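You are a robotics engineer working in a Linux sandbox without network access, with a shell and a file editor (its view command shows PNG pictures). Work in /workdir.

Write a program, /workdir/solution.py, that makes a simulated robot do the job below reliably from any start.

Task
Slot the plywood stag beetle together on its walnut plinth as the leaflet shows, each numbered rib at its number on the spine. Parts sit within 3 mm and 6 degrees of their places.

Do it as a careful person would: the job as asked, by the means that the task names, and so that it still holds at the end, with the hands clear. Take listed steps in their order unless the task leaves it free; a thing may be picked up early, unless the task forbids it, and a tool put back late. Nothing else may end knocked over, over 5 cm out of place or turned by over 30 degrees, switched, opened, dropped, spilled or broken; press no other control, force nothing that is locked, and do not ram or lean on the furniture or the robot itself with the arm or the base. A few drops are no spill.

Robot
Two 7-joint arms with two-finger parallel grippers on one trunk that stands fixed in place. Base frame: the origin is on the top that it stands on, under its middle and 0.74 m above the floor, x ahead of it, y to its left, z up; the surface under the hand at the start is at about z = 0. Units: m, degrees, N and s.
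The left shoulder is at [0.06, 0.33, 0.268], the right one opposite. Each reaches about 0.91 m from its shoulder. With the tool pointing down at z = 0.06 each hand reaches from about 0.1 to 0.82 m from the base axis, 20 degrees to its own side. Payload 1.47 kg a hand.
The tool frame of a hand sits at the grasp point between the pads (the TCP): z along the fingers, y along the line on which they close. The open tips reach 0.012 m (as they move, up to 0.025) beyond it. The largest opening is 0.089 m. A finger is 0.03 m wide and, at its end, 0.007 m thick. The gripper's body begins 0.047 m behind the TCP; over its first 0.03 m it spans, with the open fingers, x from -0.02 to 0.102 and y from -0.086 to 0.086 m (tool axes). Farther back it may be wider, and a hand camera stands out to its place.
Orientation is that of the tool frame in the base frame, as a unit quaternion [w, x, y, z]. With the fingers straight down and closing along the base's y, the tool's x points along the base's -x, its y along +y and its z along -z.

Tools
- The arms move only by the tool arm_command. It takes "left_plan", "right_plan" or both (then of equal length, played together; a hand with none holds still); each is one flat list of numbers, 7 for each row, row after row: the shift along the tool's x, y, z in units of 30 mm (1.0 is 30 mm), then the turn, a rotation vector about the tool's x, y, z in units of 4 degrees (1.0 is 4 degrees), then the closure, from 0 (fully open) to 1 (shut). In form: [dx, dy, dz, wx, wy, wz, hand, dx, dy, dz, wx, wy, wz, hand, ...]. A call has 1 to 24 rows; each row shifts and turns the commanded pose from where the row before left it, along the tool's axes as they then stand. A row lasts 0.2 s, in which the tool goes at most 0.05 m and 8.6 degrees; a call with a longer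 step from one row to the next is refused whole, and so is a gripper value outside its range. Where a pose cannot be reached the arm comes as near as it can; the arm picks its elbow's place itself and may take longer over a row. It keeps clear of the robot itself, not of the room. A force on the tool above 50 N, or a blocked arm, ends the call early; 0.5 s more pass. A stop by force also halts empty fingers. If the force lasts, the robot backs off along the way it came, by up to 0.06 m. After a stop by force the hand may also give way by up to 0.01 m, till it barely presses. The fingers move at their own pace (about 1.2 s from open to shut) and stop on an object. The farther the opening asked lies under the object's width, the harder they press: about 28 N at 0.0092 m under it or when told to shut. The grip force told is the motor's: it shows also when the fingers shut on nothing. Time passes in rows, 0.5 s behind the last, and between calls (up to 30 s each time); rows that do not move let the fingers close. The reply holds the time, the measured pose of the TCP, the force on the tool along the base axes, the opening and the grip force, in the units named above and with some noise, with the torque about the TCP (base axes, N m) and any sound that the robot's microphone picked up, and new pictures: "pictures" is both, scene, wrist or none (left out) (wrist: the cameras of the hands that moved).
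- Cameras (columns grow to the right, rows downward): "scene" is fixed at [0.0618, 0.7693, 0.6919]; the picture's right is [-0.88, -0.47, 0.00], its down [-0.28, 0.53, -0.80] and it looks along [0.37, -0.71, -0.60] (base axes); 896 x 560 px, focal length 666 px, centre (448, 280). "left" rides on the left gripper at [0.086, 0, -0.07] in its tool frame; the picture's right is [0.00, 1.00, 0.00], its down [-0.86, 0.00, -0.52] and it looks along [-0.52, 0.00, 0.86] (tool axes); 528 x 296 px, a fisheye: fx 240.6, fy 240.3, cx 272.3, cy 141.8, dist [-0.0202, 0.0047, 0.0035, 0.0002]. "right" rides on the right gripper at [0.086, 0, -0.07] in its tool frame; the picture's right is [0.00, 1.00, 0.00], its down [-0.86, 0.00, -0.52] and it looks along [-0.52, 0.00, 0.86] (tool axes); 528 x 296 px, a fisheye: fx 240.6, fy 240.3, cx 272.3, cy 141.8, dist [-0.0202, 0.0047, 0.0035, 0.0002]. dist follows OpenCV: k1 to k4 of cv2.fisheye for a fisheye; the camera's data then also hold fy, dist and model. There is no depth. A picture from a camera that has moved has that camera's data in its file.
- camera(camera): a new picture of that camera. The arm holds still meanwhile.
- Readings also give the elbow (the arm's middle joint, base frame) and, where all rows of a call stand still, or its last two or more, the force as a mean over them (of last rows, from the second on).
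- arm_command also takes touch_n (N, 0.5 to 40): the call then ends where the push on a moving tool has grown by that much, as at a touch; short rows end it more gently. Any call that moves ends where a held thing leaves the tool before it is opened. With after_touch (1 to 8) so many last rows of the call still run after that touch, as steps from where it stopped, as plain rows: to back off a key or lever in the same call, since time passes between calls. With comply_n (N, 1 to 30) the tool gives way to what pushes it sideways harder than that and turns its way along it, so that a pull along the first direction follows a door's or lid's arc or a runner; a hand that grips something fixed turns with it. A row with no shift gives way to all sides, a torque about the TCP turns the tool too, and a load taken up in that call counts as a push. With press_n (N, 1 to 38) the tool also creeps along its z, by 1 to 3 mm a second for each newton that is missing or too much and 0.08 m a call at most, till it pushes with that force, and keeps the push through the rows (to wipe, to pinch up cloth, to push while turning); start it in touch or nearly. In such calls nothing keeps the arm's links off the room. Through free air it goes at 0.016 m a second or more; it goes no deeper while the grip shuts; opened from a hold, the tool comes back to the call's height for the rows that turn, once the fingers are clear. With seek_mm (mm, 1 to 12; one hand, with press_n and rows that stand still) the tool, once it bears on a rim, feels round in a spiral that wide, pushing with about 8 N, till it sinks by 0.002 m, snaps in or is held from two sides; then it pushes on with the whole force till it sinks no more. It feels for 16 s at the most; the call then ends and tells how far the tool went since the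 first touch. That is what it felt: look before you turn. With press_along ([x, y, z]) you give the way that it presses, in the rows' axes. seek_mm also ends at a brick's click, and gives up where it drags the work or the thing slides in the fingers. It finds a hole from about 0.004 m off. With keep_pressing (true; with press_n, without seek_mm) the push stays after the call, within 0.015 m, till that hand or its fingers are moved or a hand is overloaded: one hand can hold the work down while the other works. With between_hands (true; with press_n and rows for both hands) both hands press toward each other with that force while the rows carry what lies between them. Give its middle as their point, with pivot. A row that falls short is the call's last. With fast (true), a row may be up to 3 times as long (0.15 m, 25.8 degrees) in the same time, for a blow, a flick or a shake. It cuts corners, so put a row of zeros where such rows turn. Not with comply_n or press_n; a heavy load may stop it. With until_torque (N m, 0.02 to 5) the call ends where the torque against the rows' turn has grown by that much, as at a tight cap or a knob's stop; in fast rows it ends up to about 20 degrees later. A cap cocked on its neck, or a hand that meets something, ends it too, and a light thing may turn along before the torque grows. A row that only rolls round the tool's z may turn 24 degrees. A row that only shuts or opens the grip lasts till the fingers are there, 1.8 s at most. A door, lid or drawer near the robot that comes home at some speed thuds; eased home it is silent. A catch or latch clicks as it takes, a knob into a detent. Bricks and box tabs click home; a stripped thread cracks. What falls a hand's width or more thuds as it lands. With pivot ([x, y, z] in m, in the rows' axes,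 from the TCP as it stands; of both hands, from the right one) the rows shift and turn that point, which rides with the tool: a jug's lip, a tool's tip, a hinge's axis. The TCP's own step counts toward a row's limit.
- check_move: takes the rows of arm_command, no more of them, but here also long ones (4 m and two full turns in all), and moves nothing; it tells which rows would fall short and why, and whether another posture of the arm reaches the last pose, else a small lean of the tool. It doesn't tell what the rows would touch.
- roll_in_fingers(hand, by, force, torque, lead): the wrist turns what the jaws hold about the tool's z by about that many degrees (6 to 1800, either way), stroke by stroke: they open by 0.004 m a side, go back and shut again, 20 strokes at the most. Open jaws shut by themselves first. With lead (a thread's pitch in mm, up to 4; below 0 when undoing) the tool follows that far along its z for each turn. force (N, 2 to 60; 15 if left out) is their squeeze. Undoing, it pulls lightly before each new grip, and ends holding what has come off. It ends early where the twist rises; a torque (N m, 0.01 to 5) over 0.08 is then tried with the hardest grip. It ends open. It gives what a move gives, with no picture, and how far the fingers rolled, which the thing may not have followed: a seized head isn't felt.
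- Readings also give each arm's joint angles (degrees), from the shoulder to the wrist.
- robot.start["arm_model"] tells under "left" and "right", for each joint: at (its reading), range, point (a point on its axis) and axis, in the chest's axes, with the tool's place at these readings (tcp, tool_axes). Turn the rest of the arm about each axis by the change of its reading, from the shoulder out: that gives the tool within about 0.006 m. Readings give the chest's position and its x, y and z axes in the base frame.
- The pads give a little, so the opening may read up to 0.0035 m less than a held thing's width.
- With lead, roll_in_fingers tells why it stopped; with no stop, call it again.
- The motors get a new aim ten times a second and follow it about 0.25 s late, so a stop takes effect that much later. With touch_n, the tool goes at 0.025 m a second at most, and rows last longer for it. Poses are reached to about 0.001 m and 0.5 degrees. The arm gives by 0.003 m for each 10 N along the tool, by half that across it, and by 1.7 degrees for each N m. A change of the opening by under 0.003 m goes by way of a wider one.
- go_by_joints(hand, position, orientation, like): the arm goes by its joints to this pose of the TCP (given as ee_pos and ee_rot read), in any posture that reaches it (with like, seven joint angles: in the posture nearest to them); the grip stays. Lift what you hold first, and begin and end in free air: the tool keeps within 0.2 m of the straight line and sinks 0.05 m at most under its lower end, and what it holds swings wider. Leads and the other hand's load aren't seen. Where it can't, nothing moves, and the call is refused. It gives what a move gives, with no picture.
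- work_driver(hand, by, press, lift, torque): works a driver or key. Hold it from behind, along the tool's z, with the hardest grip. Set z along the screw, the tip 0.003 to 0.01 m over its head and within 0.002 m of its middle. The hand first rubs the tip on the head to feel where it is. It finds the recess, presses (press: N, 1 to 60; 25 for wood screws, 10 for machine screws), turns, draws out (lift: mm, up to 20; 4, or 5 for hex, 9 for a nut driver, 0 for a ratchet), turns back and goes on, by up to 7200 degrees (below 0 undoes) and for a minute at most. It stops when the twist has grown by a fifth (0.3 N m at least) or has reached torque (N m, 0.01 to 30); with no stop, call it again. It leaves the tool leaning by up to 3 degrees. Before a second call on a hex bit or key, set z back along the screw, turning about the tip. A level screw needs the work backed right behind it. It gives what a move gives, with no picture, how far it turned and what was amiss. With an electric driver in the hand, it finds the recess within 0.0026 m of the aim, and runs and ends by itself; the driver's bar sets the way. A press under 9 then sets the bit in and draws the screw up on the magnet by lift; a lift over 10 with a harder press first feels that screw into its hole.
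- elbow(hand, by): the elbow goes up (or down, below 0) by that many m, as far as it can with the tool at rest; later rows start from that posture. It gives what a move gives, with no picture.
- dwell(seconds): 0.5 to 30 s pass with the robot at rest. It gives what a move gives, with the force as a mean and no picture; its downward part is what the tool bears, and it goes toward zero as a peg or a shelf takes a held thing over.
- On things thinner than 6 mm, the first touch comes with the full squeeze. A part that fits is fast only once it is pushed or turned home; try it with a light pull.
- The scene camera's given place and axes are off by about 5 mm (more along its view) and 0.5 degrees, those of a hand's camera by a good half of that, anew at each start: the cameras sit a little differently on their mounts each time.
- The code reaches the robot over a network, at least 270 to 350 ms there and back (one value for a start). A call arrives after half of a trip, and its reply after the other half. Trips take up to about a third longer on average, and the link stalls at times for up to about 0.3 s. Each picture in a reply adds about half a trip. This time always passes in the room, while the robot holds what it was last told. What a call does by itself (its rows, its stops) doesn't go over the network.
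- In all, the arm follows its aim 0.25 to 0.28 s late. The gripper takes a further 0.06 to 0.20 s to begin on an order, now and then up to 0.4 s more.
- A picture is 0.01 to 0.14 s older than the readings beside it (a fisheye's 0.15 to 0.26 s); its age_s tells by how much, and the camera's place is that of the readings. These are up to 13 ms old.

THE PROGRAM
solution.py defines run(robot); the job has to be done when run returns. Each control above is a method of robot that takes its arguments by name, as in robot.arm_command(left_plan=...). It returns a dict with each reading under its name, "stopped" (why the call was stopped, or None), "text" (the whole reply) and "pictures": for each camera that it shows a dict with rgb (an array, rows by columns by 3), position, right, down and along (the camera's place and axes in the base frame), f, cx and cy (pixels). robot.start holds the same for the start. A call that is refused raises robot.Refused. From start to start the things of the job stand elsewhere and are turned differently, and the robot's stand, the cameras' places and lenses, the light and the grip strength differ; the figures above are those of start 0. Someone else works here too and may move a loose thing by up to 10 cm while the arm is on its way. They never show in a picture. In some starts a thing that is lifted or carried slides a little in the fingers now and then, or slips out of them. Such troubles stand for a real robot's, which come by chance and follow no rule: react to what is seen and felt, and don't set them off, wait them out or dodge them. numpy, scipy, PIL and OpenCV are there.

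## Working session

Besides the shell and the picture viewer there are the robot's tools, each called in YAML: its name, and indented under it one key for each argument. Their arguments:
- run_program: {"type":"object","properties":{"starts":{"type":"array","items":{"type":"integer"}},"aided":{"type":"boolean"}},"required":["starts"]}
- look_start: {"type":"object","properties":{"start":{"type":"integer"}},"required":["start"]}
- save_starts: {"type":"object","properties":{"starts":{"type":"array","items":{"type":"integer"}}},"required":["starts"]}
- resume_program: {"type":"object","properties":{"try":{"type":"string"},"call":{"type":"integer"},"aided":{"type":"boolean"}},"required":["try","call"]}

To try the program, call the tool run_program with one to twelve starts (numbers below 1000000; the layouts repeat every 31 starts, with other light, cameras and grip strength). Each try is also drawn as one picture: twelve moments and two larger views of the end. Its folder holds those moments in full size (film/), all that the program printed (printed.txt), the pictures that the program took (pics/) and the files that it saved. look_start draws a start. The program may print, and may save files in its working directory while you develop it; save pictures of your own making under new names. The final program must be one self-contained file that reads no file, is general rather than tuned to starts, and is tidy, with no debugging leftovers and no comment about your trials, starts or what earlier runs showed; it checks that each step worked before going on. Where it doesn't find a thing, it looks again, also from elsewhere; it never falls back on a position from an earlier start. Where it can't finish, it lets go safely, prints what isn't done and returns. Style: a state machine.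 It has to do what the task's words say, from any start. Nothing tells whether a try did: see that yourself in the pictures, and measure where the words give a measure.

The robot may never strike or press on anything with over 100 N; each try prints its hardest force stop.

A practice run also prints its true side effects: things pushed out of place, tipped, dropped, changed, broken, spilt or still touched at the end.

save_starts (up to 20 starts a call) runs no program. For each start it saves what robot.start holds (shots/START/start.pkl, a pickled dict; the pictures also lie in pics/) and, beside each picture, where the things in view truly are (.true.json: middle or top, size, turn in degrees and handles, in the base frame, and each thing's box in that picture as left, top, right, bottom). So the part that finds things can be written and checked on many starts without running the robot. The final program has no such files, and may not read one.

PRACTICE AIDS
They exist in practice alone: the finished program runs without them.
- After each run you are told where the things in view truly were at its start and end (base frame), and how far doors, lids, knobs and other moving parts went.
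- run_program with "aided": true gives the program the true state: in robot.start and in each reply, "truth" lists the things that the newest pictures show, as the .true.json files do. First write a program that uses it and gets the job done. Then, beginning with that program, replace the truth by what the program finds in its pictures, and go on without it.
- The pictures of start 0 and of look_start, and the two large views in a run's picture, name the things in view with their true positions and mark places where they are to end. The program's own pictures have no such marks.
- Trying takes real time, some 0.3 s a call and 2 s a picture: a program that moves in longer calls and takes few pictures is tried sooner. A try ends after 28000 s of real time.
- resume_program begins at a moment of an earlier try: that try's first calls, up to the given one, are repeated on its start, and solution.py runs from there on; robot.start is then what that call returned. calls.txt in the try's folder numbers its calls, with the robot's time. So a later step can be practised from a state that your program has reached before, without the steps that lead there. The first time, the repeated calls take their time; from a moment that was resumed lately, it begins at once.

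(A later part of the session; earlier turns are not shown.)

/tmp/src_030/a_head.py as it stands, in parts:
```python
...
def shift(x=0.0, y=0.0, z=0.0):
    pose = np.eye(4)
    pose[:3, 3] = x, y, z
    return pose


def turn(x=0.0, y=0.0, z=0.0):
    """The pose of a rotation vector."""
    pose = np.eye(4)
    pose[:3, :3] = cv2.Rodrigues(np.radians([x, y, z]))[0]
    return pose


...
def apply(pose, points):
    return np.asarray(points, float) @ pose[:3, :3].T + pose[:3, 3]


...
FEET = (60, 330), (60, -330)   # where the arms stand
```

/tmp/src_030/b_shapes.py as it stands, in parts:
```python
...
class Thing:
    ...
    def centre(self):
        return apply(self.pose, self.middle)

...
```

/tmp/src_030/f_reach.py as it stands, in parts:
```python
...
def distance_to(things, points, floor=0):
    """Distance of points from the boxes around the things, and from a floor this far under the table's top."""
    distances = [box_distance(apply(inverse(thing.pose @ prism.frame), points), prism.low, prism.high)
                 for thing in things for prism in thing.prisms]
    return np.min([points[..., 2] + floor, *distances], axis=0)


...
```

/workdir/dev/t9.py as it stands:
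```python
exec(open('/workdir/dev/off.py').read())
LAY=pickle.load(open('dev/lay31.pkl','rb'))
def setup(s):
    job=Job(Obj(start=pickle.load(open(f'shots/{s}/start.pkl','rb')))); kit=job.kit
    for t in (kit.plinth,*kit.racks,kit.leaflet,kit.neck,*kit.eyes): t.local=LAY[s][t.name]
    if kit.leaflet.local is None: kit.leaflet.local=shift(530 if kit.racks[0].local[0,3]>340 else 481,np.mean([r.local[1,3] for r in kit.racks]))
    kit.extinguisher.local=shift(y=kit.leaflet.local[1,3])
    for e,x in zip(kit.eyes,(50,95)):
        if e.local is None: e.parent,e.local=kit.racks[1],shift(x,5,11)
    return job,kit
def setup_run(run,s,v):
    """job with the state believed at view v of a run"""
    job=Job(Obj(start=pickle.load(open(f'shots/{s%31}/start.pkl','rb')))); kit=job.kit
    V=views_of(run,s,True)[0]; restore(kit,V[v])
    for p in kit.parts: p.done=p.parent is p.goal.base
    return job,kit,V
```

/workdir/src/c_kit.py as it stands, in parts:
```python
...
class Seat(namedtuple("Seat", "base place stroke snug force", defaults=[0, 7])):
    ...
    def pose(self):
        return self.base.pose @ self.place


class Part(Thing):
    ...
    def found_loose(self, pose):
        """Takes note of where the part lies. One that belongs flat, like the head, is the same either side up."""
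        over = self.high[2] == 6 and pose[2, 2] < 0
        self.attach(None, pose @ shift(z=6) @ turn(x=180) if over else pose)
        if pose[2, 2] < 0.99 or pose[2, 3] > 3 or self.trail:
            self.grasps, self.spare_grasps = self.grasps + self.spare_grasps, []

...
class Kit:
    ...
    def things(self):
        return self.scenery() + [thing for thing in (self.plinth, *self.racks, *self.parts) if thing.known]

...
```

```bash
cd /workdir && cat >> dev/t9.py <<'E'
_setup=setup
def setup(s):
    if s<1000: return _setup(s)
    r=np.random.default_rng(s); job,kit=_setup(int(r.integers(31))); L=kit.leaflet.pose[:3,3]
    for p in (kit.neck,*kit.eyes): p.parent=p.local=None
    old=kit.plinth.local; kit.plinth.local=None
    for _ in range(3000):
        T=shift(r.uniform(197,375),np.mean([k.local[1,3] for k in kit.racks])+r.uniform(-50,50))@turn(z=r.uniform(-180,180)); P=apply(T,kit.plinth.points)
        if distance_to(kit.things(),P,np.inf).min()>8 and min(np.linalg.norm(P[:,:2]-f,axis=1).min() for f in (*FEET,(0,0)))>95: break
    else: T=old
    kit.plinth.local=T
    for p in (kit.neck,*kit.eyes):
        while True:
            c=(r.uniform(68,605),L[1]+r.uniform(28,490)) if p is kit.neck else (r.uniform(130,540),L[1]+r.uniform(-550,-50))
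            T=shift(*c)@(turn(z=r.uniform(-180,180)) if p is kit.neck else p.rests[0 if r.random()<0.94 else r.integers(1,25)]); P=apply(T,p.points)
            d=[distance_to([t],P,np.inf).min() for t in (kit.plinth,*kit.racks,kit.leaflet)]
            if d[0]>17 and min(d[1:3])>3 and d[3]>(30 if p is kit.neck else 20) and not (c[0]>L[0]-10 and abs(c[1]-L[1])<240) and min(math.dist(c,f) for f in FEET)>(106 if p is kit.neck else 150) and math.hypot(*c)>170 and all(math.dist(c,q.centre[:2])>50 for q in (kit.neck,*kit.eyes) if q.known): break
        p.found_loose(T)
    return job,kit
E
cat > dev/sims.sh <<'E'
export OMP_NUM_THREADS=1 OPENBLAS_NUM_THREADS=1; cd /workdir
A=${1:-0}; B=${2:-30}
(python dev/sim.py $(seq $A 2 $B) > /tmp/sa.txt 2>&1 &  python dev/sim.py $(seq $((A+1)) 2 $B) > /tmp/sb.txt 2>&1; wait); cat /tmp/sa.txt /tmp/sb.txt | uniq | cut -c1-110 | tr -s ' ' | tr '\n' ';' | sed 's/start /\n/g; s/The beetle is complete./OK/g' | grep -v '^[0-9]*;OK' | cut -c1-420
E
(nohup sh -c 'sh dev/sims.sh; sh dev/sims.sh 1000 1069' > /tmp/sims_out.txt 2>&1 &); sleep 575; cat /tmp/sims_out.txt
```

```text
(no output)
```

```bash
sleep 570; grep -c start /tmp/sa.txt /tmp/sb.txt
```

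```text
/tmp/sa.txt:11
/tmp/sb.txt:13
```

```bash
cd /workdir; cat /tmp/sims_out.txt; ps aux | grep sim | head; ls
```

```text
0; stand right eye right rack of the spine [50. 5.];OK; sim 993 s, 121 swings, cpu 71;
2; hard title plate left 8 [ 12. -16. 14. 167. -160. -20. 144.];OK; sim 992 s, 122 swings, cpu 24;
6; hard right eye right 3 [ 60. 52. 7. 90. 19. 125. -163.];OK; sim 997 s, 124 swings, cpu 26;
20; stand right eye left rack of the spine [50. 5.]; stand neck left rack of the spine [ -3. 100.];OK; sim 1036 s, 122 swings, cpu 328;
26; hard left eye left 2 [ 27. 45. 2. 104. 36. 116. -161.];OK; sim 975 s, 124 swings, cpu 26;
7; stand title plate left rack of the ribs [-63. 102.]; hard title plate left 12 [ 13. -9. 26. 163. -171. -26. 30.];OK; sim 979 s, 126 swings, cpu 54;
15; stand title plate left rack of the ribs [ -63. -102.];OK; sim 1000 s, 121 swings, cpu 31;
17;Trouble: the right arm finds no clear way; stand title plate right rack of the spine [62. 55.];OK; sim 1021 s, 129 swings, cpu 66;
agent    11676  0.0  0.1   5260  4184 ?        S    06:35   0:00 sh dev/sims.sh 1000 1069
agent    11708  0.0  0.0   5392  2100 ?        S    06:47   0:00 sh dev/sims.sh 1000 1069
agent    11731  0.0  0.0   4320  2620 ?        S    06:54   0:00 grep sim
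dev
lib_truth.py
log.txt
mk.sh
pics
runs
shots
solution.py
src
start0
```

```bash
cd /workdir; cat dev/sims.sh; wc -l src/*.py; cat mk.sh; tail -30 /tmp/sa.txt; tail -30 /tmp/sb.txt
```

```text
export OMP_NUM_THREADS=1 OPENBLAS_NUM_THREADS=1; cd /workdir
A=${1:-0}; B=${2:-30}
(python dev/sim.py $(seq $A 2 $B) > /tmp/sa.txt 2>&1 &  python dev/sim.py $(seq $((A+1)) 2 $B) > /tmp/sb.txt 2>&1; wait); cat /tmp/sa.txt /tmp/sb.txt | uniq | cut -c1-110 | tr -s ' ' | tr '\n' ';' | sed 's/start /\n/g; s/The beetle is complete./OK/g' | grep -v '^[0-9]*;OK' | cut -c1-420
    74 src/a_head.py
   184 src/b_shapes.py
   336 src/c_kit.py
   230 src/d_vision.py
   242 src/e_survey.py
   187 src/f_reach.py
   344 src/g_arm.py
   220 src/h_scout.py
   206 src/i_plan.py
   243 src/j_job.py
  2266 total
#!/bin/sh
cd /workdir && cat src/*.py dev/rec.py "$@" > solution.py && python -c "import solution" && date
start 1004
The beetle is complete.
  sim 950 s, 112 swings, cpu 18
start 1006
The beetle is complete.
  sim 978 s, 120 swings, cpu 21
start 1008
The beetle is complete.
  sim 989 s, 123 swings, cpu 25
start 1010
Trouble: the right arm finds no clear way
Trouble: the right arm finds no clear way
  stand title plate right rack of the spine [ -3. 100.]
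The beetle is complete.
  sim 1024 s, 124 swings, cpu 42
start 1012
The beetle is complete.
  sim 925 s, 112 swings, cpu 21
start 1014
The beetle is complete.
  sim 987 s, 122 swings, cpu 25
start 1016
The beetle is complete.
  sim 998 s, 122 swings, cpu 15
start 1018
The beetle is complete.
  sim 947 s, 117 swings, cpu 21
start 1020
The beetle is complete.
  sim 933 s, 113 swings, cpu 12
  sim 956 s, 110 swings, cpu 15
start 1011
The beetle is complete.
  sim 941 s, 121 swings, cpu 20
start 1013
  hard left eye right 2 [ 63.  49.  -2.  96. -34. 120. 160.]
The beetle is complete.
  sim 980 s, 120 swings, cpu 26
start 1015
  handover right eye left 16
The beetle is complete.
  sim 1013 s, 123 swings, cpu 119
start 1017
The beetle is complete.
  sim 959 s, 121 swings, cpu 16
start 1019
The beetle is complete.
  sim 960 s, 113 swings, cpu 23
start 1021
The beetle is complete.
  sim 932 s, 107 swings, cpu 27
start 1023
The beetle is complete.
  sim 962 s, 125 swings, cpu 15
start 1025
The beetle is complete.
  sim 940 s, 110 swings, cpu 18
start 1027
The beetle is complete.
  sim 967 s, 120 swings, cpu 26
```

```bash
cd /workdir; cat src/a_head.py src/b_shapes.py src/c_kit.py
```

```text
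"""Slots the plywood stag beetle together on its plinth, in the leaflet's order.

Every thing is found by fitting its known shape to the hand cameras' pictures. Each part is picked,
checked in the fingers, pressed home under force control and looked at again before the next one.
Lengths are millimetres, angles degrees, poses 4x4 matrices in the base frame.
"""
import itertools
import math
from collections import Counter, namedtuple
from contextlib import contextmanager, suppress
from functools import lru_cache, partial

import cv2
import numpy as np
from scipy.spatial.transform import Rotation


# ---------------------------------------------------------------- poses

def shift(x=0.0, y=0.0, z=0.0):
    pose = np.eye(4)
    pose[:3, 3] = x, y, z
    return pose


def turn(x=0.0, y=0.0, z=0.0):
    """The pose of a rotation vector."""
    pose = np.eye(4)
    pose[:3, :3] = cv2.Rodrigues(np.radians([x, y, z]))[0]
    return pose


def inverse(pose):
    return np.linalg.inv(pose)


def apply(pose, points):
    return np.asarray(points, float) @ pose[:3, :3].T + pose[:3, 3]


def rotation_vector(pose):
    return Rotation.from_matrix(pose[:3, :3]).as_rotvec(degrees=True)


def separation(a, b):
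    """Distance and angle between two poses."""
    between = inverse(a) @ b
    return np.linalg.norm(between[:3, 3]), np.linalg.norm(rotation_vector(between))


def heading(pose):
    return math.degrees(math.atan2(pose[1, 0], pose[0, 0]))


def unit(vectors):
    return vectors / (np.linalg.norm(vectors, axis=-1, keepdims=True) + 1e-12)


def sin(angle):
    return math.sin(math.radians(angle))


def cos(angle):
    return math.cos(math.radians(angle))


def wrap(angle):
    return (angle + 180) % 360 - 180


DOWN = turn(y=180)
FEET = (60, 330), (60, -330)   # where the arms stand


# ---------------------------------------------------------------- solids

TABLE, PAPER, WALNUT, UNKNOWN = (135, 142, 145), (190, 182, 168), (85, 52, 30), (235, 235, 235)
PLY, SHADED_PLY, BURNT = (205, 170, 120), (135, 102, 55), (42, 22, 6)
RED, BLACK, GREY, YELLOW = (70, 20, 5), (33, 20, 8), (55, 45, 38), (190, 135, 15)
FACING_UP = {SHADED_PLY: PLY, RED: (175, 58, 42)}   # how a face brightens when it is turned to the light


class Prism:
    """Closed loops (an outline and its holes) in the xy plane of a frame, extruded along its z."""

    def __init__(self, loops, thickness, frame, face, rim, spacing=3.0):
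        self.loops = [np.array(loop, float) for loop in loops]
        self.half, self.frame, self.face, self.rim = thickness / 2, frame, face, rim
        self.start = np.vstack(self.loops)
        self.side = np.vstack([np.roll(loop, -1, 0) - loop for loop in self.loops])
        self.low = np.r_[self.start.min(0), -self.half]
        self.high = np.r_[self.start.max(0), self.half]
        self.spacing = spacing

    def edges(self):
        """Points along the edges through the corners and around both faces, with the edges' directions."""
        points = [(*corner, w * self.half) for corner in self.start for w in (-0.4, 0.4)]
        tangents = [(0, 0, 1)] * len(points)
        for start, side in zip(self.start, self.side):
            length = np.linalg.norm(side)
            count = max(round(length / self.spacing), int(length > 1.5))
            for k in range(count):
                for w in (-self.half, self.half):
                    points.append((*(start + side * (k + 0.5) / count), w))
                    tangents.append((*side / length, 0))
        return apply(self.frame, points), np.array(tangents) @ self.frame[:3, :3].T

    def outline(self, count):
        """Points of the outline, in such an order that the first few lie all around it, with the outward normals."""
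        corners = self.loops[0]
        sides = self.side[:len(corners)]
        ends = np.linalg.norm(sides, axis=1).cumsum()
        along = (0.618 * np.arange(count) + 0.01) % 1 * ends[-1]
        k = np.searchsorted(ends, along)
        points = corners[k] + sides[k] + unit(sides[k]) * (along - ends[k])[:, None]
        normals = unit(sides[k])[:, ::-1] * (1, -1) * np.sign(cv2.contourArea(np.float32(corners), True))
        return np.float32(points), np.float32(normals)

    def cast(self, origin, rays):
        """For rays in the prism's frame: which of them hit, how far away, and whether on a face."""
        with np.errstate(divide="ignore", invalid="ignore"):
            a, b = (self.low - 0.01 - origin) / rays, (self.high + 0.01 - origin) / rays
            enter, leave = np.maximum(np.minimum(a, b).max(1), 0), np.maximum(a, b).min(1)
            index = np.flatnonzero(enter < leave)
            flat, enter, leave = rays[index, :2], enter[index], leave[index]
            offset = self.start - origin[:2]
            cross = flat @ (self.side[:, ::-1] * (1, -1)).T
            along = flat @ (offset[:, ::-1] * (-1, 1)).T / cross
            depth = (offset[:, 0] * self.side[:, 1] - offset[:, 1] * self.side[:, 0]) / cross
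        crossing = (along >= 0) & (along < 1) & (depth > enter[:, None])
        on_face = crossing.sum(1) % 2 == 1
        depth = np.where(on_face, enter, np.where(crossing, depth, np.inf).min(1))
        hit = depth < leave
        return index[hit], depth[hit], on_face[hit]


class Ball:
    """A sphere that can stand among a thing's prisms."""

    def __init__(self, radius, frame, colour):
        self.radius, self.frame, self.face, self.rim = radius, frame, colour, colour
        self.low, self.high = np.full(3, -radius), np.full(3, radius)

    def edges(self):
        return apply(self.frame, [(0, 0, self.radius)]), self.frame[None, :3, 0]

    def cast(self, origin, rays):
        square = (rays @ origin) ** 2 - origin @ origin + self.radius ** 2
        index = np.flatnonzero(square > 0)
        return index, -rays[index] @ origin - np.sqrt(square[index]), index >= 0


class Thing:
    """A rigid body of prisms, placed relative to what carries it (None: the table)."""

    glossy = False   # then only its hue tells where its edges are

    def __init__(self, name, prisms):
        self.name, self.prisms = name, prisms
        self.parent, self.local = None, None
        self.points, self.tangents = (np.vstack(column) for column in zip(*(p.edges() for p in prisms)))
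        self.low, self.high = self.points.min(0), self.points.max(0)
        self.middle = (self.low + self.high) / 2
        self.radius = np.linalg.norm(self.high - self.middle) + 1

    @property
    def pose(self):
        return self.local if self.parent is None else self.parent.pose @ self.local

    @property
    def known(self):
        return self.local is not None and (self.parent is None or self.parent.known)

    @property
    def held(self):
        return self.parent is not None and not isinstance(self.parent, Thing)

    @property
    def root(self):
        """The lowest thing of the stack that this one belongs to."""
        return self.parent.root if isinstance(self.parent, Thing) else self

    @property
    def centre(self):
        return apply(self.pose, self.middle)

    def contour(self, viewer):
        """Points, with directions, where a viewer at this place in the thing's frame may see an edge."""
        return self.points, self.tangents

    def attach(self, parent, pose):
        self.parent = parent
        self.local = pose if parent is None else inverse(parent.pose) @ pose


def rectangle(x, y, length, width, radius=0.0):
    corners = []
    for quarter, (sx, sy) in enumerate(((1, 1), (-1, 1), (-1, -1), (1, -1))):
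        for angle in np.radians(90 * quarter + np.linspace(0, 90, 4 if radius else 1)):
            corners.append((x + sx * (length / 2 - radius) + radius * math.cos(angle),
                            y + sy * (width / 2 - radius) + radius * math.sin(angle)))
    return corners


def circle(x, y, radius):
    angles = np.linspace(0, 2 * math.pi, int(4 * radius), endpoint=False)
    return np.c_[x + radius * np.cos(angles), y + radius * np.sin(angles)]


def dome(width, height, base):
    angles = np.radians(np.linspace(180, 0, 21))
    return np.c_[width / 2 * np.cos(angles), base + (height - base) * np.sin(angles)]


def mirrored(half):
    """A line symmetric about x = 0, from its half at positive x."""
    return [(-x, y) for x, y in half[::-1]] + list(half)


def notched(line, notches):
    """Cuts slots, each (x, floor), into a line that runs toward positive x."""
    line = np.array(line, float)
    for x, floor in notches:
        a, b = x - 3.15, x + 3.15
        rim_a, rim_b = np.interp((a, b), *line.T)
        slot = (a, rim_a), (a, floor), (b, floor), (b, rim_b)
        line = np.vstack([line[line[:, 0] < a], slot, line[line[:, 0] > b]])
    return line


def upright(bottom, top, face, rim):
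    """A standing sheet of plywood between two lines: x along it, y through it, z up."""
    return [Prism([np.vstack([bottom, np.array(top)[::-1]])], 6, turn(x=90), face, rim)]


def lying(loops, low, high, face, rim, spacing=3.0):
    return Prism(loops, high - low, shift(z=(low + high) / 2), face, rim, spacing)


def tip_reach(gap):
    """How far the finger tips reach beyond the TCP at an opening."""
    return math.sqrt(55 ** 2 - (gap / 2 - 9) ** 2) - 30


@lru_cache(None)
def hand_boxes(gap):
    """The hand as boxes (low corner, high corner) in the tool frame, at an opening."""
    inner, tip = gap / 2, tip_reach(gap)
    finger = [((-16, inner, tip - 7), (16, inner + 7, tip)),
              ((-16, inner, tip - 38), (16, inner + 11, tip - 7)),
              ((-19, inner, tip - 53), (19, inner + 22, tip - 38)),
              ((-20, inner / 2, -80), (20, min(inner + 49, 86), tip - 53))]
    other = [((low[0], -high[1], low[2]), (high[0], -low[1], high[2])) for low, high in finger]
    body = [((-23, -45, -77), (24, 45, -47)), ((-38, -52, -160), (38, 52, -77)),
            ((-60, -25, -120), (-38, 25, -85)), ((38, -16, -150), (106, 16, -72))]
    return np.array(finger + other + body, float)


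# ---------------------------------------------------------------- the kit

Grasp = namedtuple("Grasp", "tool width cost")   # the tool's pose in the part's frame

SPINE = shift(5, 0, 46)   # the spine's place on the plinth
ACROSS = turn(z=90)
RACK_FLOOR = 6
LIGHTLY = 1.5   # newtons; much more ahead of the front legs would lever the tail out of the plinth
LEANS = range(-60, 61, 15)

# name: place along the plinth, foot from the middle, place in the rack
ARCHES = {"wide": (-72, 52, (63, 98)), "medium": (-6, 46, (-63, 102)), "narrow": (65, 40, (63, 58))}
# number: place along the spine, width, height, depth of the slot, place in the rack
RIBS = {1: (-110, 44, 32, 13, (-63, -68)), 2: (-88, 68, 40, 17, (63, -62)),
        3: (-66, 84, 47, 20, (-63, 0)), 4: (-44, 94, 51, 22, (-63, 68)),
        5: (-22, 100, 53, 24, (63, 18)), 6: (0, 88, 51, 22, (-63, 34)),
        7: (26, 78, 44, 19, (63, -22)), 8: (48, 62, 40, 17, (-63, -34))}


class Seat(namedtuple("Seat", "base place stroke snug force", defaults=[0, 7])):
    """A place for a part on a base.

    The part slides down into it by a stroke, the last of which is snug, and may be pushed with this force.
    """

    @property
    def pose(self):
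        return self.base.pose @ self.place


class Part(Thing):
    """A piece of the model: where a rack holds it, its seat in the model, how it may be held."""

    def __init__(self, name, prisms, rack, place, goal, grasps, symmetry=180):
        super().__init__(name, prisms)
        self.parent, self.local, self.goal, self.grasps = rack, place, goal, grasps
        self.turns = [turn(z=angle) for angle in range(0, 360, symmetry)]   # that leave it looking the same
        self.stands = []   # seats in which it can be set down for a new grasp
        self.beds = []   # where it can be laid down, to get at it from all sides
        self.haunts = [Seat(rack, place, 10)] if rack else []   # seats in which to look for it first
        self.spare_grasps = []   # for when it has fallen
        self.trail = []   # the last two spots at which it was taken up or lost
        self.done = False

    def sit(self, seat):
        self.parent, self.local, self.done = seat.base, seat.place, seat is self.goal

    def leave_trail(self):
        if self.known:
            self.trail = [*self.trail[-1:], self.centre[:2]]

    def lose(self):
        self.leave_trail()
        self.parent, self.local, self.done = None, None, False

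    def found_loose(self, pose):
        """Takes note of where the part lies. One that belongs flat, like the head, is the same either side up."""
        over = self.high[2] == 6 and pose[2, 2] < 0
        self.attach(None, pose @ shift(z=6) @ turn(x=180) if over else pose)
        if pose[2, 2] < 0.99 or pose[2, 3] > 3 or self.trail:
            self.grasps, self.spare_grasps = self.grasps + self.spare_grasps, []

    def distance(self, a, b):
        """How far any bit of the part moves between two poses, apart from turns that leave it the same."""
        ends = self.points[::9]
        return min(np.linalg.norm(apply(a @ symmetry, ends) - apply(b, ends), axis=1).max() for symmetry in self.turns)


def grasp(x, z, lean=0, cost=0.0, width=6, frame=np.eye(4)):
    """A grasp from above with the middle of the finger tips at (x, z), leaning toward positive x."""
    tool = frame @ shift(x, 0, z) @ turn(y=lean) @ DOWN @ shift(z=-tip_reach(width))
    return Grasp(tool, width, cost + abs(lean) / 10)


def corner_grasp(x, z, lean, width=6, frame=np.eye(4)):
    """A leaning grasp with the lower corner of the finger tips at (x, z)."""
    return grasp(x - math.copysign(16 * cos(lean), lean), z + 16 * abs(sin(lean)), lean, 0, width, frame)


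def beside_slot(z, floor, steepest=60, cost=0.0):
    """Grasps that leave the middle of a cross piece free for the spine."""
    return [grasp(side * (5 + 16 * cos(lean)), max(z, floor + 2 + 16 * sin(lean)), side * lean, cost)
            for side in (1, -1) for lean in range(0, steepest + 1, 15)]


def edge_grasps(sheet, x):
    """Grasps across the height of a sheet that lies on either face."""
    strip = sheet.points[np.abs(sheet.points[:, 0] - x) < 15.5, 2]
    return [grasp(x, -1.7, 0, 4, round(np.ptp(strip)), shift(z=strip.min() + np.ptp(strip) / 2) @ turn(x=angle))
            for angle in (90, -90)]


def face_grasps(sheet):
    """Grasps from all around on the outermost bits of a sheet."""
    grasps = []
    for lean in range(0, 361 // len(sheet.turns) + 1, 30):
        x, _, z = sheet.points[np.argmax(sheet.points @ (sin(lean) + 0.05, 0, cos(lean)))]
        grasps.append(grasp(x - 13 * sin(lean), z - 13 * cos(lean), lean)._replace(cost=7))
    return grasps


def presses(sheet):
    """Ways of setting the tips of the shut fingers on the upper face of a sheet that has fallen over."""
    face, (points, normals) = sheet.pose @ sheet.prisms[0].frame, sheet.prisms[0].outline(8)
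    spots = apply(face, np.insert(points - 4 * normals, 2, 3 * np.sign(face[2, 2]), axis=1))
    frames = [inverse(sheet.pose) @ shift(*spot) @ turn(z=yaw) for spot in spots for yaw in range(0, 360, 30)]
    return [corner_grasp(1.5, 0, lean, 0, frame) for frame in frames for lean in (15, 30, 50) if abs(face[2, 2]) > 0.7]


def make_plinth():
    holes = [rectangle(x, side * foot, 6.3, 10.3) for x, foot, _ in ARCHES.values() for side in (1, -1)]
    holes.append(rectangle(-5, -63, 40.3, 6.3))
    return Thing("plinth", [lying([rectangle(0, 0, 228, 154, 8)], 0, 12, BLACK, BLACK, 10),
                            lying([rectangle(0, 0, 220, 146, 8), *holes], 12, 24, WALNUT, BURNT, 6)])


class Rack(Thing):
    """A board with slots, each (x, y, length). Blurred by shadows, these are drawn but not used as edges."""

    def __init__(self, name, slots):
        outline = rectangle(0, 0, 260, 250, 10)
        super().__init__(name, [lying([outline], 0, 16, PLY, BURNT, 6)])
        holes = [rectangle(x, y, length + 0.6, 6.4) for x, y, length in slots]
        self.prisms, self.slots = [lying([outline, *holes], 0, 16, PLY, BURNT)], slots

    def stands(self, part):
        foot = np.ptp(part.points[part.points[:, 2] < 10, 0])
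        return [Seat(self, shift(x, y, RACK_FLOOR), 10) for x, y, length in self.slots if length > foot - 0.5]


def make_leaflet():
    """The board that leans back from its foot, which runs along y."""
    return Thing("leaflet", [Prism([rectangle(152, 0, 304, 424)], 3, turn(y=-61), PAPER, PAPER, 12)])


def make_extinguisher():
    """The room that the fire extinguisher takes past the table's far right corner, from the table's middle."""
    return Thing("fire extinguisher", [lying([rectangle(665, -875, 200, 600)], 0, 480, UNKNOWN, UNKNOWN, 100)])


def make_arch(name, rack, plinth):
    x, foot, seat = ARCHES[name]
    under = [(16, 34), (16, 41.5), (foot - 11.5, 49), (foot - 5, 19), (foot - 5, 0), (foot + 5, 0)]
    over = [(16, 58), (16, 50.5), (foot - 11, 58.7), (foot - 4.7, 56), (foot + 5, 17.5)]
    top = mirrored([(3.15, 46), (3.15, 58), *over])
    return Part(name + " leg arch", upright(mirrored(under), top, BLACK, BLACK), rack, shift(*seat, RACK_FLOOR),
                Seat(plinth, shift(x, 0, 12) @ ACROSS, 12, 8, 10), [grasp(0, 37, lean) for lean in LEANS])


def make_spine(rack, plinth):
    bottom = [(-127, 28), (-113, 11), (-91, 0), (91, 0), (126, 33)]
    top = [(-122, 41), (-114, 47), (-107, 52), (-92, 57), (-85, 60), (-70, 64.5), (-63, 67), (-48, 69.5),
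           (-41, 71), (-26, 72.5), (-19, 72.5), (-4, 71), (4, 70), (12, 65), (16, 63), (30, 63), (44, 61),
           (51, 58), (58, 56), (62, 46), (81.9, 46), (82, 66), (110, 66), (110.1, 46), (126, 46)]
    bottom = notched(bottom, [(x - SPINE[0, 3], 12) for x, _, _ in ARCHES.values()])
    top = notched(top, [(x, 26 + depth) for x, _, _, depth, _ in RIBS.values()] + [(72, 34), (96, 59)])
    return Part("spine", upright(bottom, top, SHADED_PLY, BURNT), rack, shift(2, 100, RACK_FLOOR),
                Seat(plinth, SPINE, 24, 8, 10), [grasp(-8, 44, lean) for lean in LEANS], 360)


def make_rib(number, rack, spine):
    x, width, height, depth, seat = RIBS[number]
    bottom = notched([(-width / 2, 0), (width / 2, 0)], [(0, depth)])
    top = notched(dome(width, height, 3.5), [(-20, 21), (20, 21)] if 2 <= number <= 5 else [])
    colour = RED if number <= 6 else BLACK
    grasps = beside_slot(max(height - 27, 14.5), 10)
    if number == 1:   # so small that leaning fingers get hold of it only over the spine
        grasps = beside_slot(14.5, 10, 15) + [grasp(8 * side, 26, 60 * side) for side in (1, -1)]
    return Part(f"rib {number}", upright(bottom, top, colour, colour), rack, shift(*seat, RACK_FLOOR),
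                Seat(spine, shift(x, 0, 26) @ ACROSS, height - 4, depth - 4, 7 if number > 1 else 3.5), grasps)


def make_neck(spine):
    bottom = notched(mirrored([(14, 0), (24, 12)]), [(0, 12)])
    return Part("neck", upright(bottom, mirrored([(24, 24)]), SHADED_PLY, BURNT), None, None,
                Seat(spine, shift(72, 0, 22) @ ACROSS, 24, 8, 6), beside_slot(9, 0) + beside_slot(13, 10, 15, 3))


def make_rail(side, rack, spine):
    bottom = notched([(-45, 0), (45, 0)], [(x, 6) for x in (-33, -11, 11, 33)])
    grasps = [grasp(-11, 33), grasp(-24, 30, -19), corner_grasp(5, 29.5, 15), corner_grasp(1.5, 28, 30),
              corner_grasp(-2, 28.5, 45), corner_grasp(-2, 28.5, -45)]
    return Part(f"{'left' if side > 0 else 'right'} wing rail", upright(bottom, dome(90, 40, 7), SHADED_PLY, BURNT),
                rack, shift(-62 * side, 55, RACK_FLOOR), Seat(spine, shift(-55, 20 * side, 41.7), 34, 3), grasps)


def make_head(rack, spine):
    half = [(-32, 19), (-29.5, 24.5), (-24, 27), (27, 27), (32, 25.5), (35, 22), (52, 29), (74, 25.5), (88, 11),
            (88, 5), (81, 5), (70.5, 18), (66.5, 18.5), (63.5, 11.5), (60, 11.5), (55, 20.5), (52, 20.5), (36, 13)]
    outline = half + [(x, -y) for x, y in half[::-1]]
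    holes = [rectangle(0, 0, 28.3, 6.3), circle(24, 15, 2.7), circle(24, -15, 2.7)]
    return Part("head", [lying([outline, *holes], 0, 6, GREY, BLACK)], rack, shift(-58, -72, 26),
                Seat(spine, shift(96, 0, 46), 20, 16.5, LIGHTLY), [grasp(12, -3, lean, width=54) for lean in LEANS], 360)


class Eye(Part):
    """A domed bead on a stem."""

    glossy = True

    def __init__(self, side, head):
        solids = [lying([circle(0, 0, 2.5)], 0, 5, YELLOW, YELLOW), lying([circle(0, 0, 6.3)], 5, 13.2, YELLOW, YELLOW),
                  Ball(6.3, shift(z=13.2), YELLOW)]
        grasps = [grasp(x, 8, 0, x / 8, 13, ACROSS) for x in (0, 7, 10.5)]
        grasps += [corner_grasp(x, 6.8, lean, 13, ACROSS) for x, lean in ((6, 15), (3, 30), (1, 45), (-4.5, 90))]
        grasps.append(grasp(-4.5, -12, 90, 0, 5, ACROSS))   # by the stem, to pass it to the other hand
        super().__init__(f"{'left' if side > 0 else 'right'} eye", solids, None, None,
                         Seat(head, shift(24, 15 * side, 1), 5, 2.5, LIGHTLY), grasps, 10)
        self.rests = [np.eye(4), *(turn(z=angle) @ shift(0, 12, 6.5) @ turn(x=90) for angle in range(0, 360, 15))]
        self.spare_grasps = [grasp(x, -4.5, 0, 9, 19, shift(z=9.7) @ turn(x=90) @ turn(y=90)) for x in (0, 11, -11)]
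        self.spare_grasps += [grasp(x, -5.2, 0, 9, 5, turn(x=180)) for x in (0, 11)]

    def either_way_up(self, views):
        """The pose, overturned if the eye stands and shows a shaded stem over a lit shoulder instead of a lit dome."""
        shades = np.zeros(2)
        for view in views:
            near = unit((view.pose - self.pose)[:2, 3])
            shades += view.colours(view.project(self.pose[:3, 3] + [[(*2.5 * near, 17), (*4.5 * near, 14.5)]]))[0].sum(1)
        over = self.pose[2, 2] > 0.9 and shades[0] < 0.9 * shades[1]
        return self.pose @ shift(z=19.5) @ turn(x=180) if over else self.pose

    def contour(self, viewer):
        sight = unit(viewer - (0, 0, 13.2))
        side = unit(np.cross((0, 0, 1), sight))
        normals = circle(0, 0, 6.3) / 6.3 @ (side, np.cross(sight, side))
        normals = normals[normals[:, 2] > 0]
        flanks = [sign * radius * side + (0, 0, z) for sign in (1, -1)
                  for radius, heights in ((2.5, (1, 2.5, 4)), (6.3, (6, 7.5, 9, 10.5, 12))) for z in heights]
        rims = self.points[:, 2] < 6
        return (np.vstack([6.3 * normals + (0, 0, 13.2), flanks, self.points[rims]]),
                np.vstack([np.cross(sight, normals), [(0, 0, 1)] * len(flanks), self.tangents[rims]]))


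def make_plate(rack, plinth):
    prisms = upright(mirrored([(20, 0), (20, 12), (38, 12)]), mirrored([(38, 32)]), SHADED_PLY, BURNT)
    grasps = [corner_grasp(x, 14, lean, 76, turn(z=-90)) for x, lean in ((27, 0), (24, 10), (18, 20), (10, 35), (3, 50))]
    return Part("title plate", prisms, rack, shift(-62, 10, RACK_FLOOR),
                Seat(plinth, shift(-5, -63, 12), 12, 8), grasps)


def make_feeler(rack, spine):
    under = [(13, 0), (13, 4), (29.5, 8), (41, 23), (45, 25), (46.5, 29)]
    over = [(13, 14), (13, 10.3), (26, 13.4), (36.4, 27), (37, 32), (41.5, 33.8), (45, 32)]
    prisms = upright(notched(mirrored(under), [(0, 7)]), mirrored(over), BLACK, BLACK)
    grasps = [grasp(side * 38, 14.5 + lean / 4, side * lean) for side in (1, -1) for lean in (0, 15, 30)]
    return Part("feeler", prisms, rack, shift(63, -102, RACK_FLOOR),
                Seat(spine, shift(96, 0, 52) @ ACROSS, 14, 3.5, LIGHTLY), grasps)


class Kit:
    """All that stands on the table; the parts are listed in the leaflet's order."""

    def __init__(self):
        slots = [(*seat, 2 * foot + 10) for _, foot, seat in ARCHES.values()]
        slots += [(*seat, width) for _, width, _, _, seat in RIBS.values()] + [(63, -102, 64), (-63, -102, 48)]
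        ribs = Rack("rack of the ribs", slots)
        rest = Rack("rack of the spine", [(-3, 100, 214), (62, 55, 90), (-62, 55, 90), (-62, 10, 40), (50, 5, 5), (95, 5, 5)])
        self.plinth, self.racks, self.leaflet = make_plinth(), [ribs, rest], make_leaflet()
        self.extinguisher = make_extinguisher()
        self.spine = spine = make_spine(rest, self.plinth)
        self.neck, self.head = make_neck(spine), make_head(rest, spine)
        self.eyes = [Eye(1, self.head), Eye(-1, self.head)]
        self.arches = [make_arch(name, ribs, self.plinth) for name in ARCHES]
        self.parts = [*self.arches, spine, *(make_rib(number, ribs, spine) for number in RIBS), self.neck,
                      make_rail(1, rest, spine), make_rail(-1, rest, spine), self.head, *self.eyes,
                      make_plate(rest, self.plinth), make_feeler(ribs, spine)]
        for part in set(self.parts) - {self.head, *self.eyes}:
            waists = (0, 40) if part in self.arches else (-45, 35) if part is spine else (0, 17)
            part.spare_grasps = sum((edge_grasps(part, x) for x in waists), face_grasps(part))
            part.stands = ribs.stands(part) + rest.stands(part)
        spine.stands, self.head.stands = [Seat(rest, spine.local, 10)], [Seat(rest, self.head.local, 0)]
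        self.head.spare_grasps = [grasp(x, 1.3, 0, 4, 54) for x in (12, -9)]
        for eye in self.eyes:
            eye.stands = [Seat(rest, shift(x, y, 11), 5) for x, y, _ in rest.slots[-2:]]
            eye.beds = [Seat(rest, shift(75, -70, 16) @ pose, 3) for pose in eye.rests[1::6]]

    def scenery(self):
        return [thing for thing in (self.leaflet, self.extinguisher) if thing.known]

    def things(self):
        return self.scenery() + [thing for thing in (self.plinth, *self.racks, *self.parts) if thing.known]

    def resting(self, but=None):
        """The things that no hand holds."""
        return [thing for thing in self.things() if not thing.held and thing is not but]

    def todo(self):
        return [part for part in self.parts if not part.done]

    def earlier(self, part):
        """The parts still to be put in before this one."""
        return [other for other in self.parts[:self.parts.index(part)] if not other.done]

    def on(self, carrier):
        return [part for part in self.parts if part.parent is carrier and part.known]

    def stack(self, thing):
        """A thing and all that it carries."""
        return [thing, *(carried for part in self.on(thing) for carried in self.stack(part))]

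    def vacant(self, part, seat):
        """Whether a seat is free for a part, and leaves room for a hand at the loose ones."""
        return all(distance_to([other], apply(seat.pose, part.points), np.inf).min() > (5 if other.parent else 30)
                   for other in self.resting(part) if isinstance(other, Part))

    def around(self, part):
        """The parts that hem in a loose one, the nearest first."""
        gaps = {other: distance_to([other], apply(part.pose, part.points), np.inf).min() for other in self.todo()}
        return [other for other in sorted(gaps, key=gaps.get) if other is not part and gaps[other] < 25 and not part.parent]

    def slides(self, part, way):
        """Whether a loose part can be shifted like this without meeting anything or leaving what it lies on."""
        others, shifts = self.resting(part), np.linspace((0, 0, 3), way[:3, 3] + (0, 0, 3), 9)
        gaps = distance_to(others, apply(part.pose, part.points) + shifts[:, None]).min(1)
        heights = distance_to([self.plinth, *self.racks], part.centre + shifts)
        return gaps.min() > min(gaps[0], 2) - 0.5 and heights.max() < heights[0] + 1

    def room_for(self, thing, pose):
        """Whether the table is free for a thing at this pose."""
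        others = [other for other in self.resting() if other.root is not thing]
        return distance_to(others, apply(shift(z=12) @ pose, thing.points)).min() > 10

    def seat_at(self, pose):
        return Seat(self.plinth, inverse(self.plinth.pose) @ pose, 20)

    @contextmanager
    def imagining(self, parts):
        """For the while, takes these parts to be in their places."""
        before = [(part.parent, part.local) for part in parts]
        for part in parts:
            part.parent, part.local = part.goal.base, part.goal.place
        yield
        for part, state in zip(parts, before):
            part.parent, part.local = state
```

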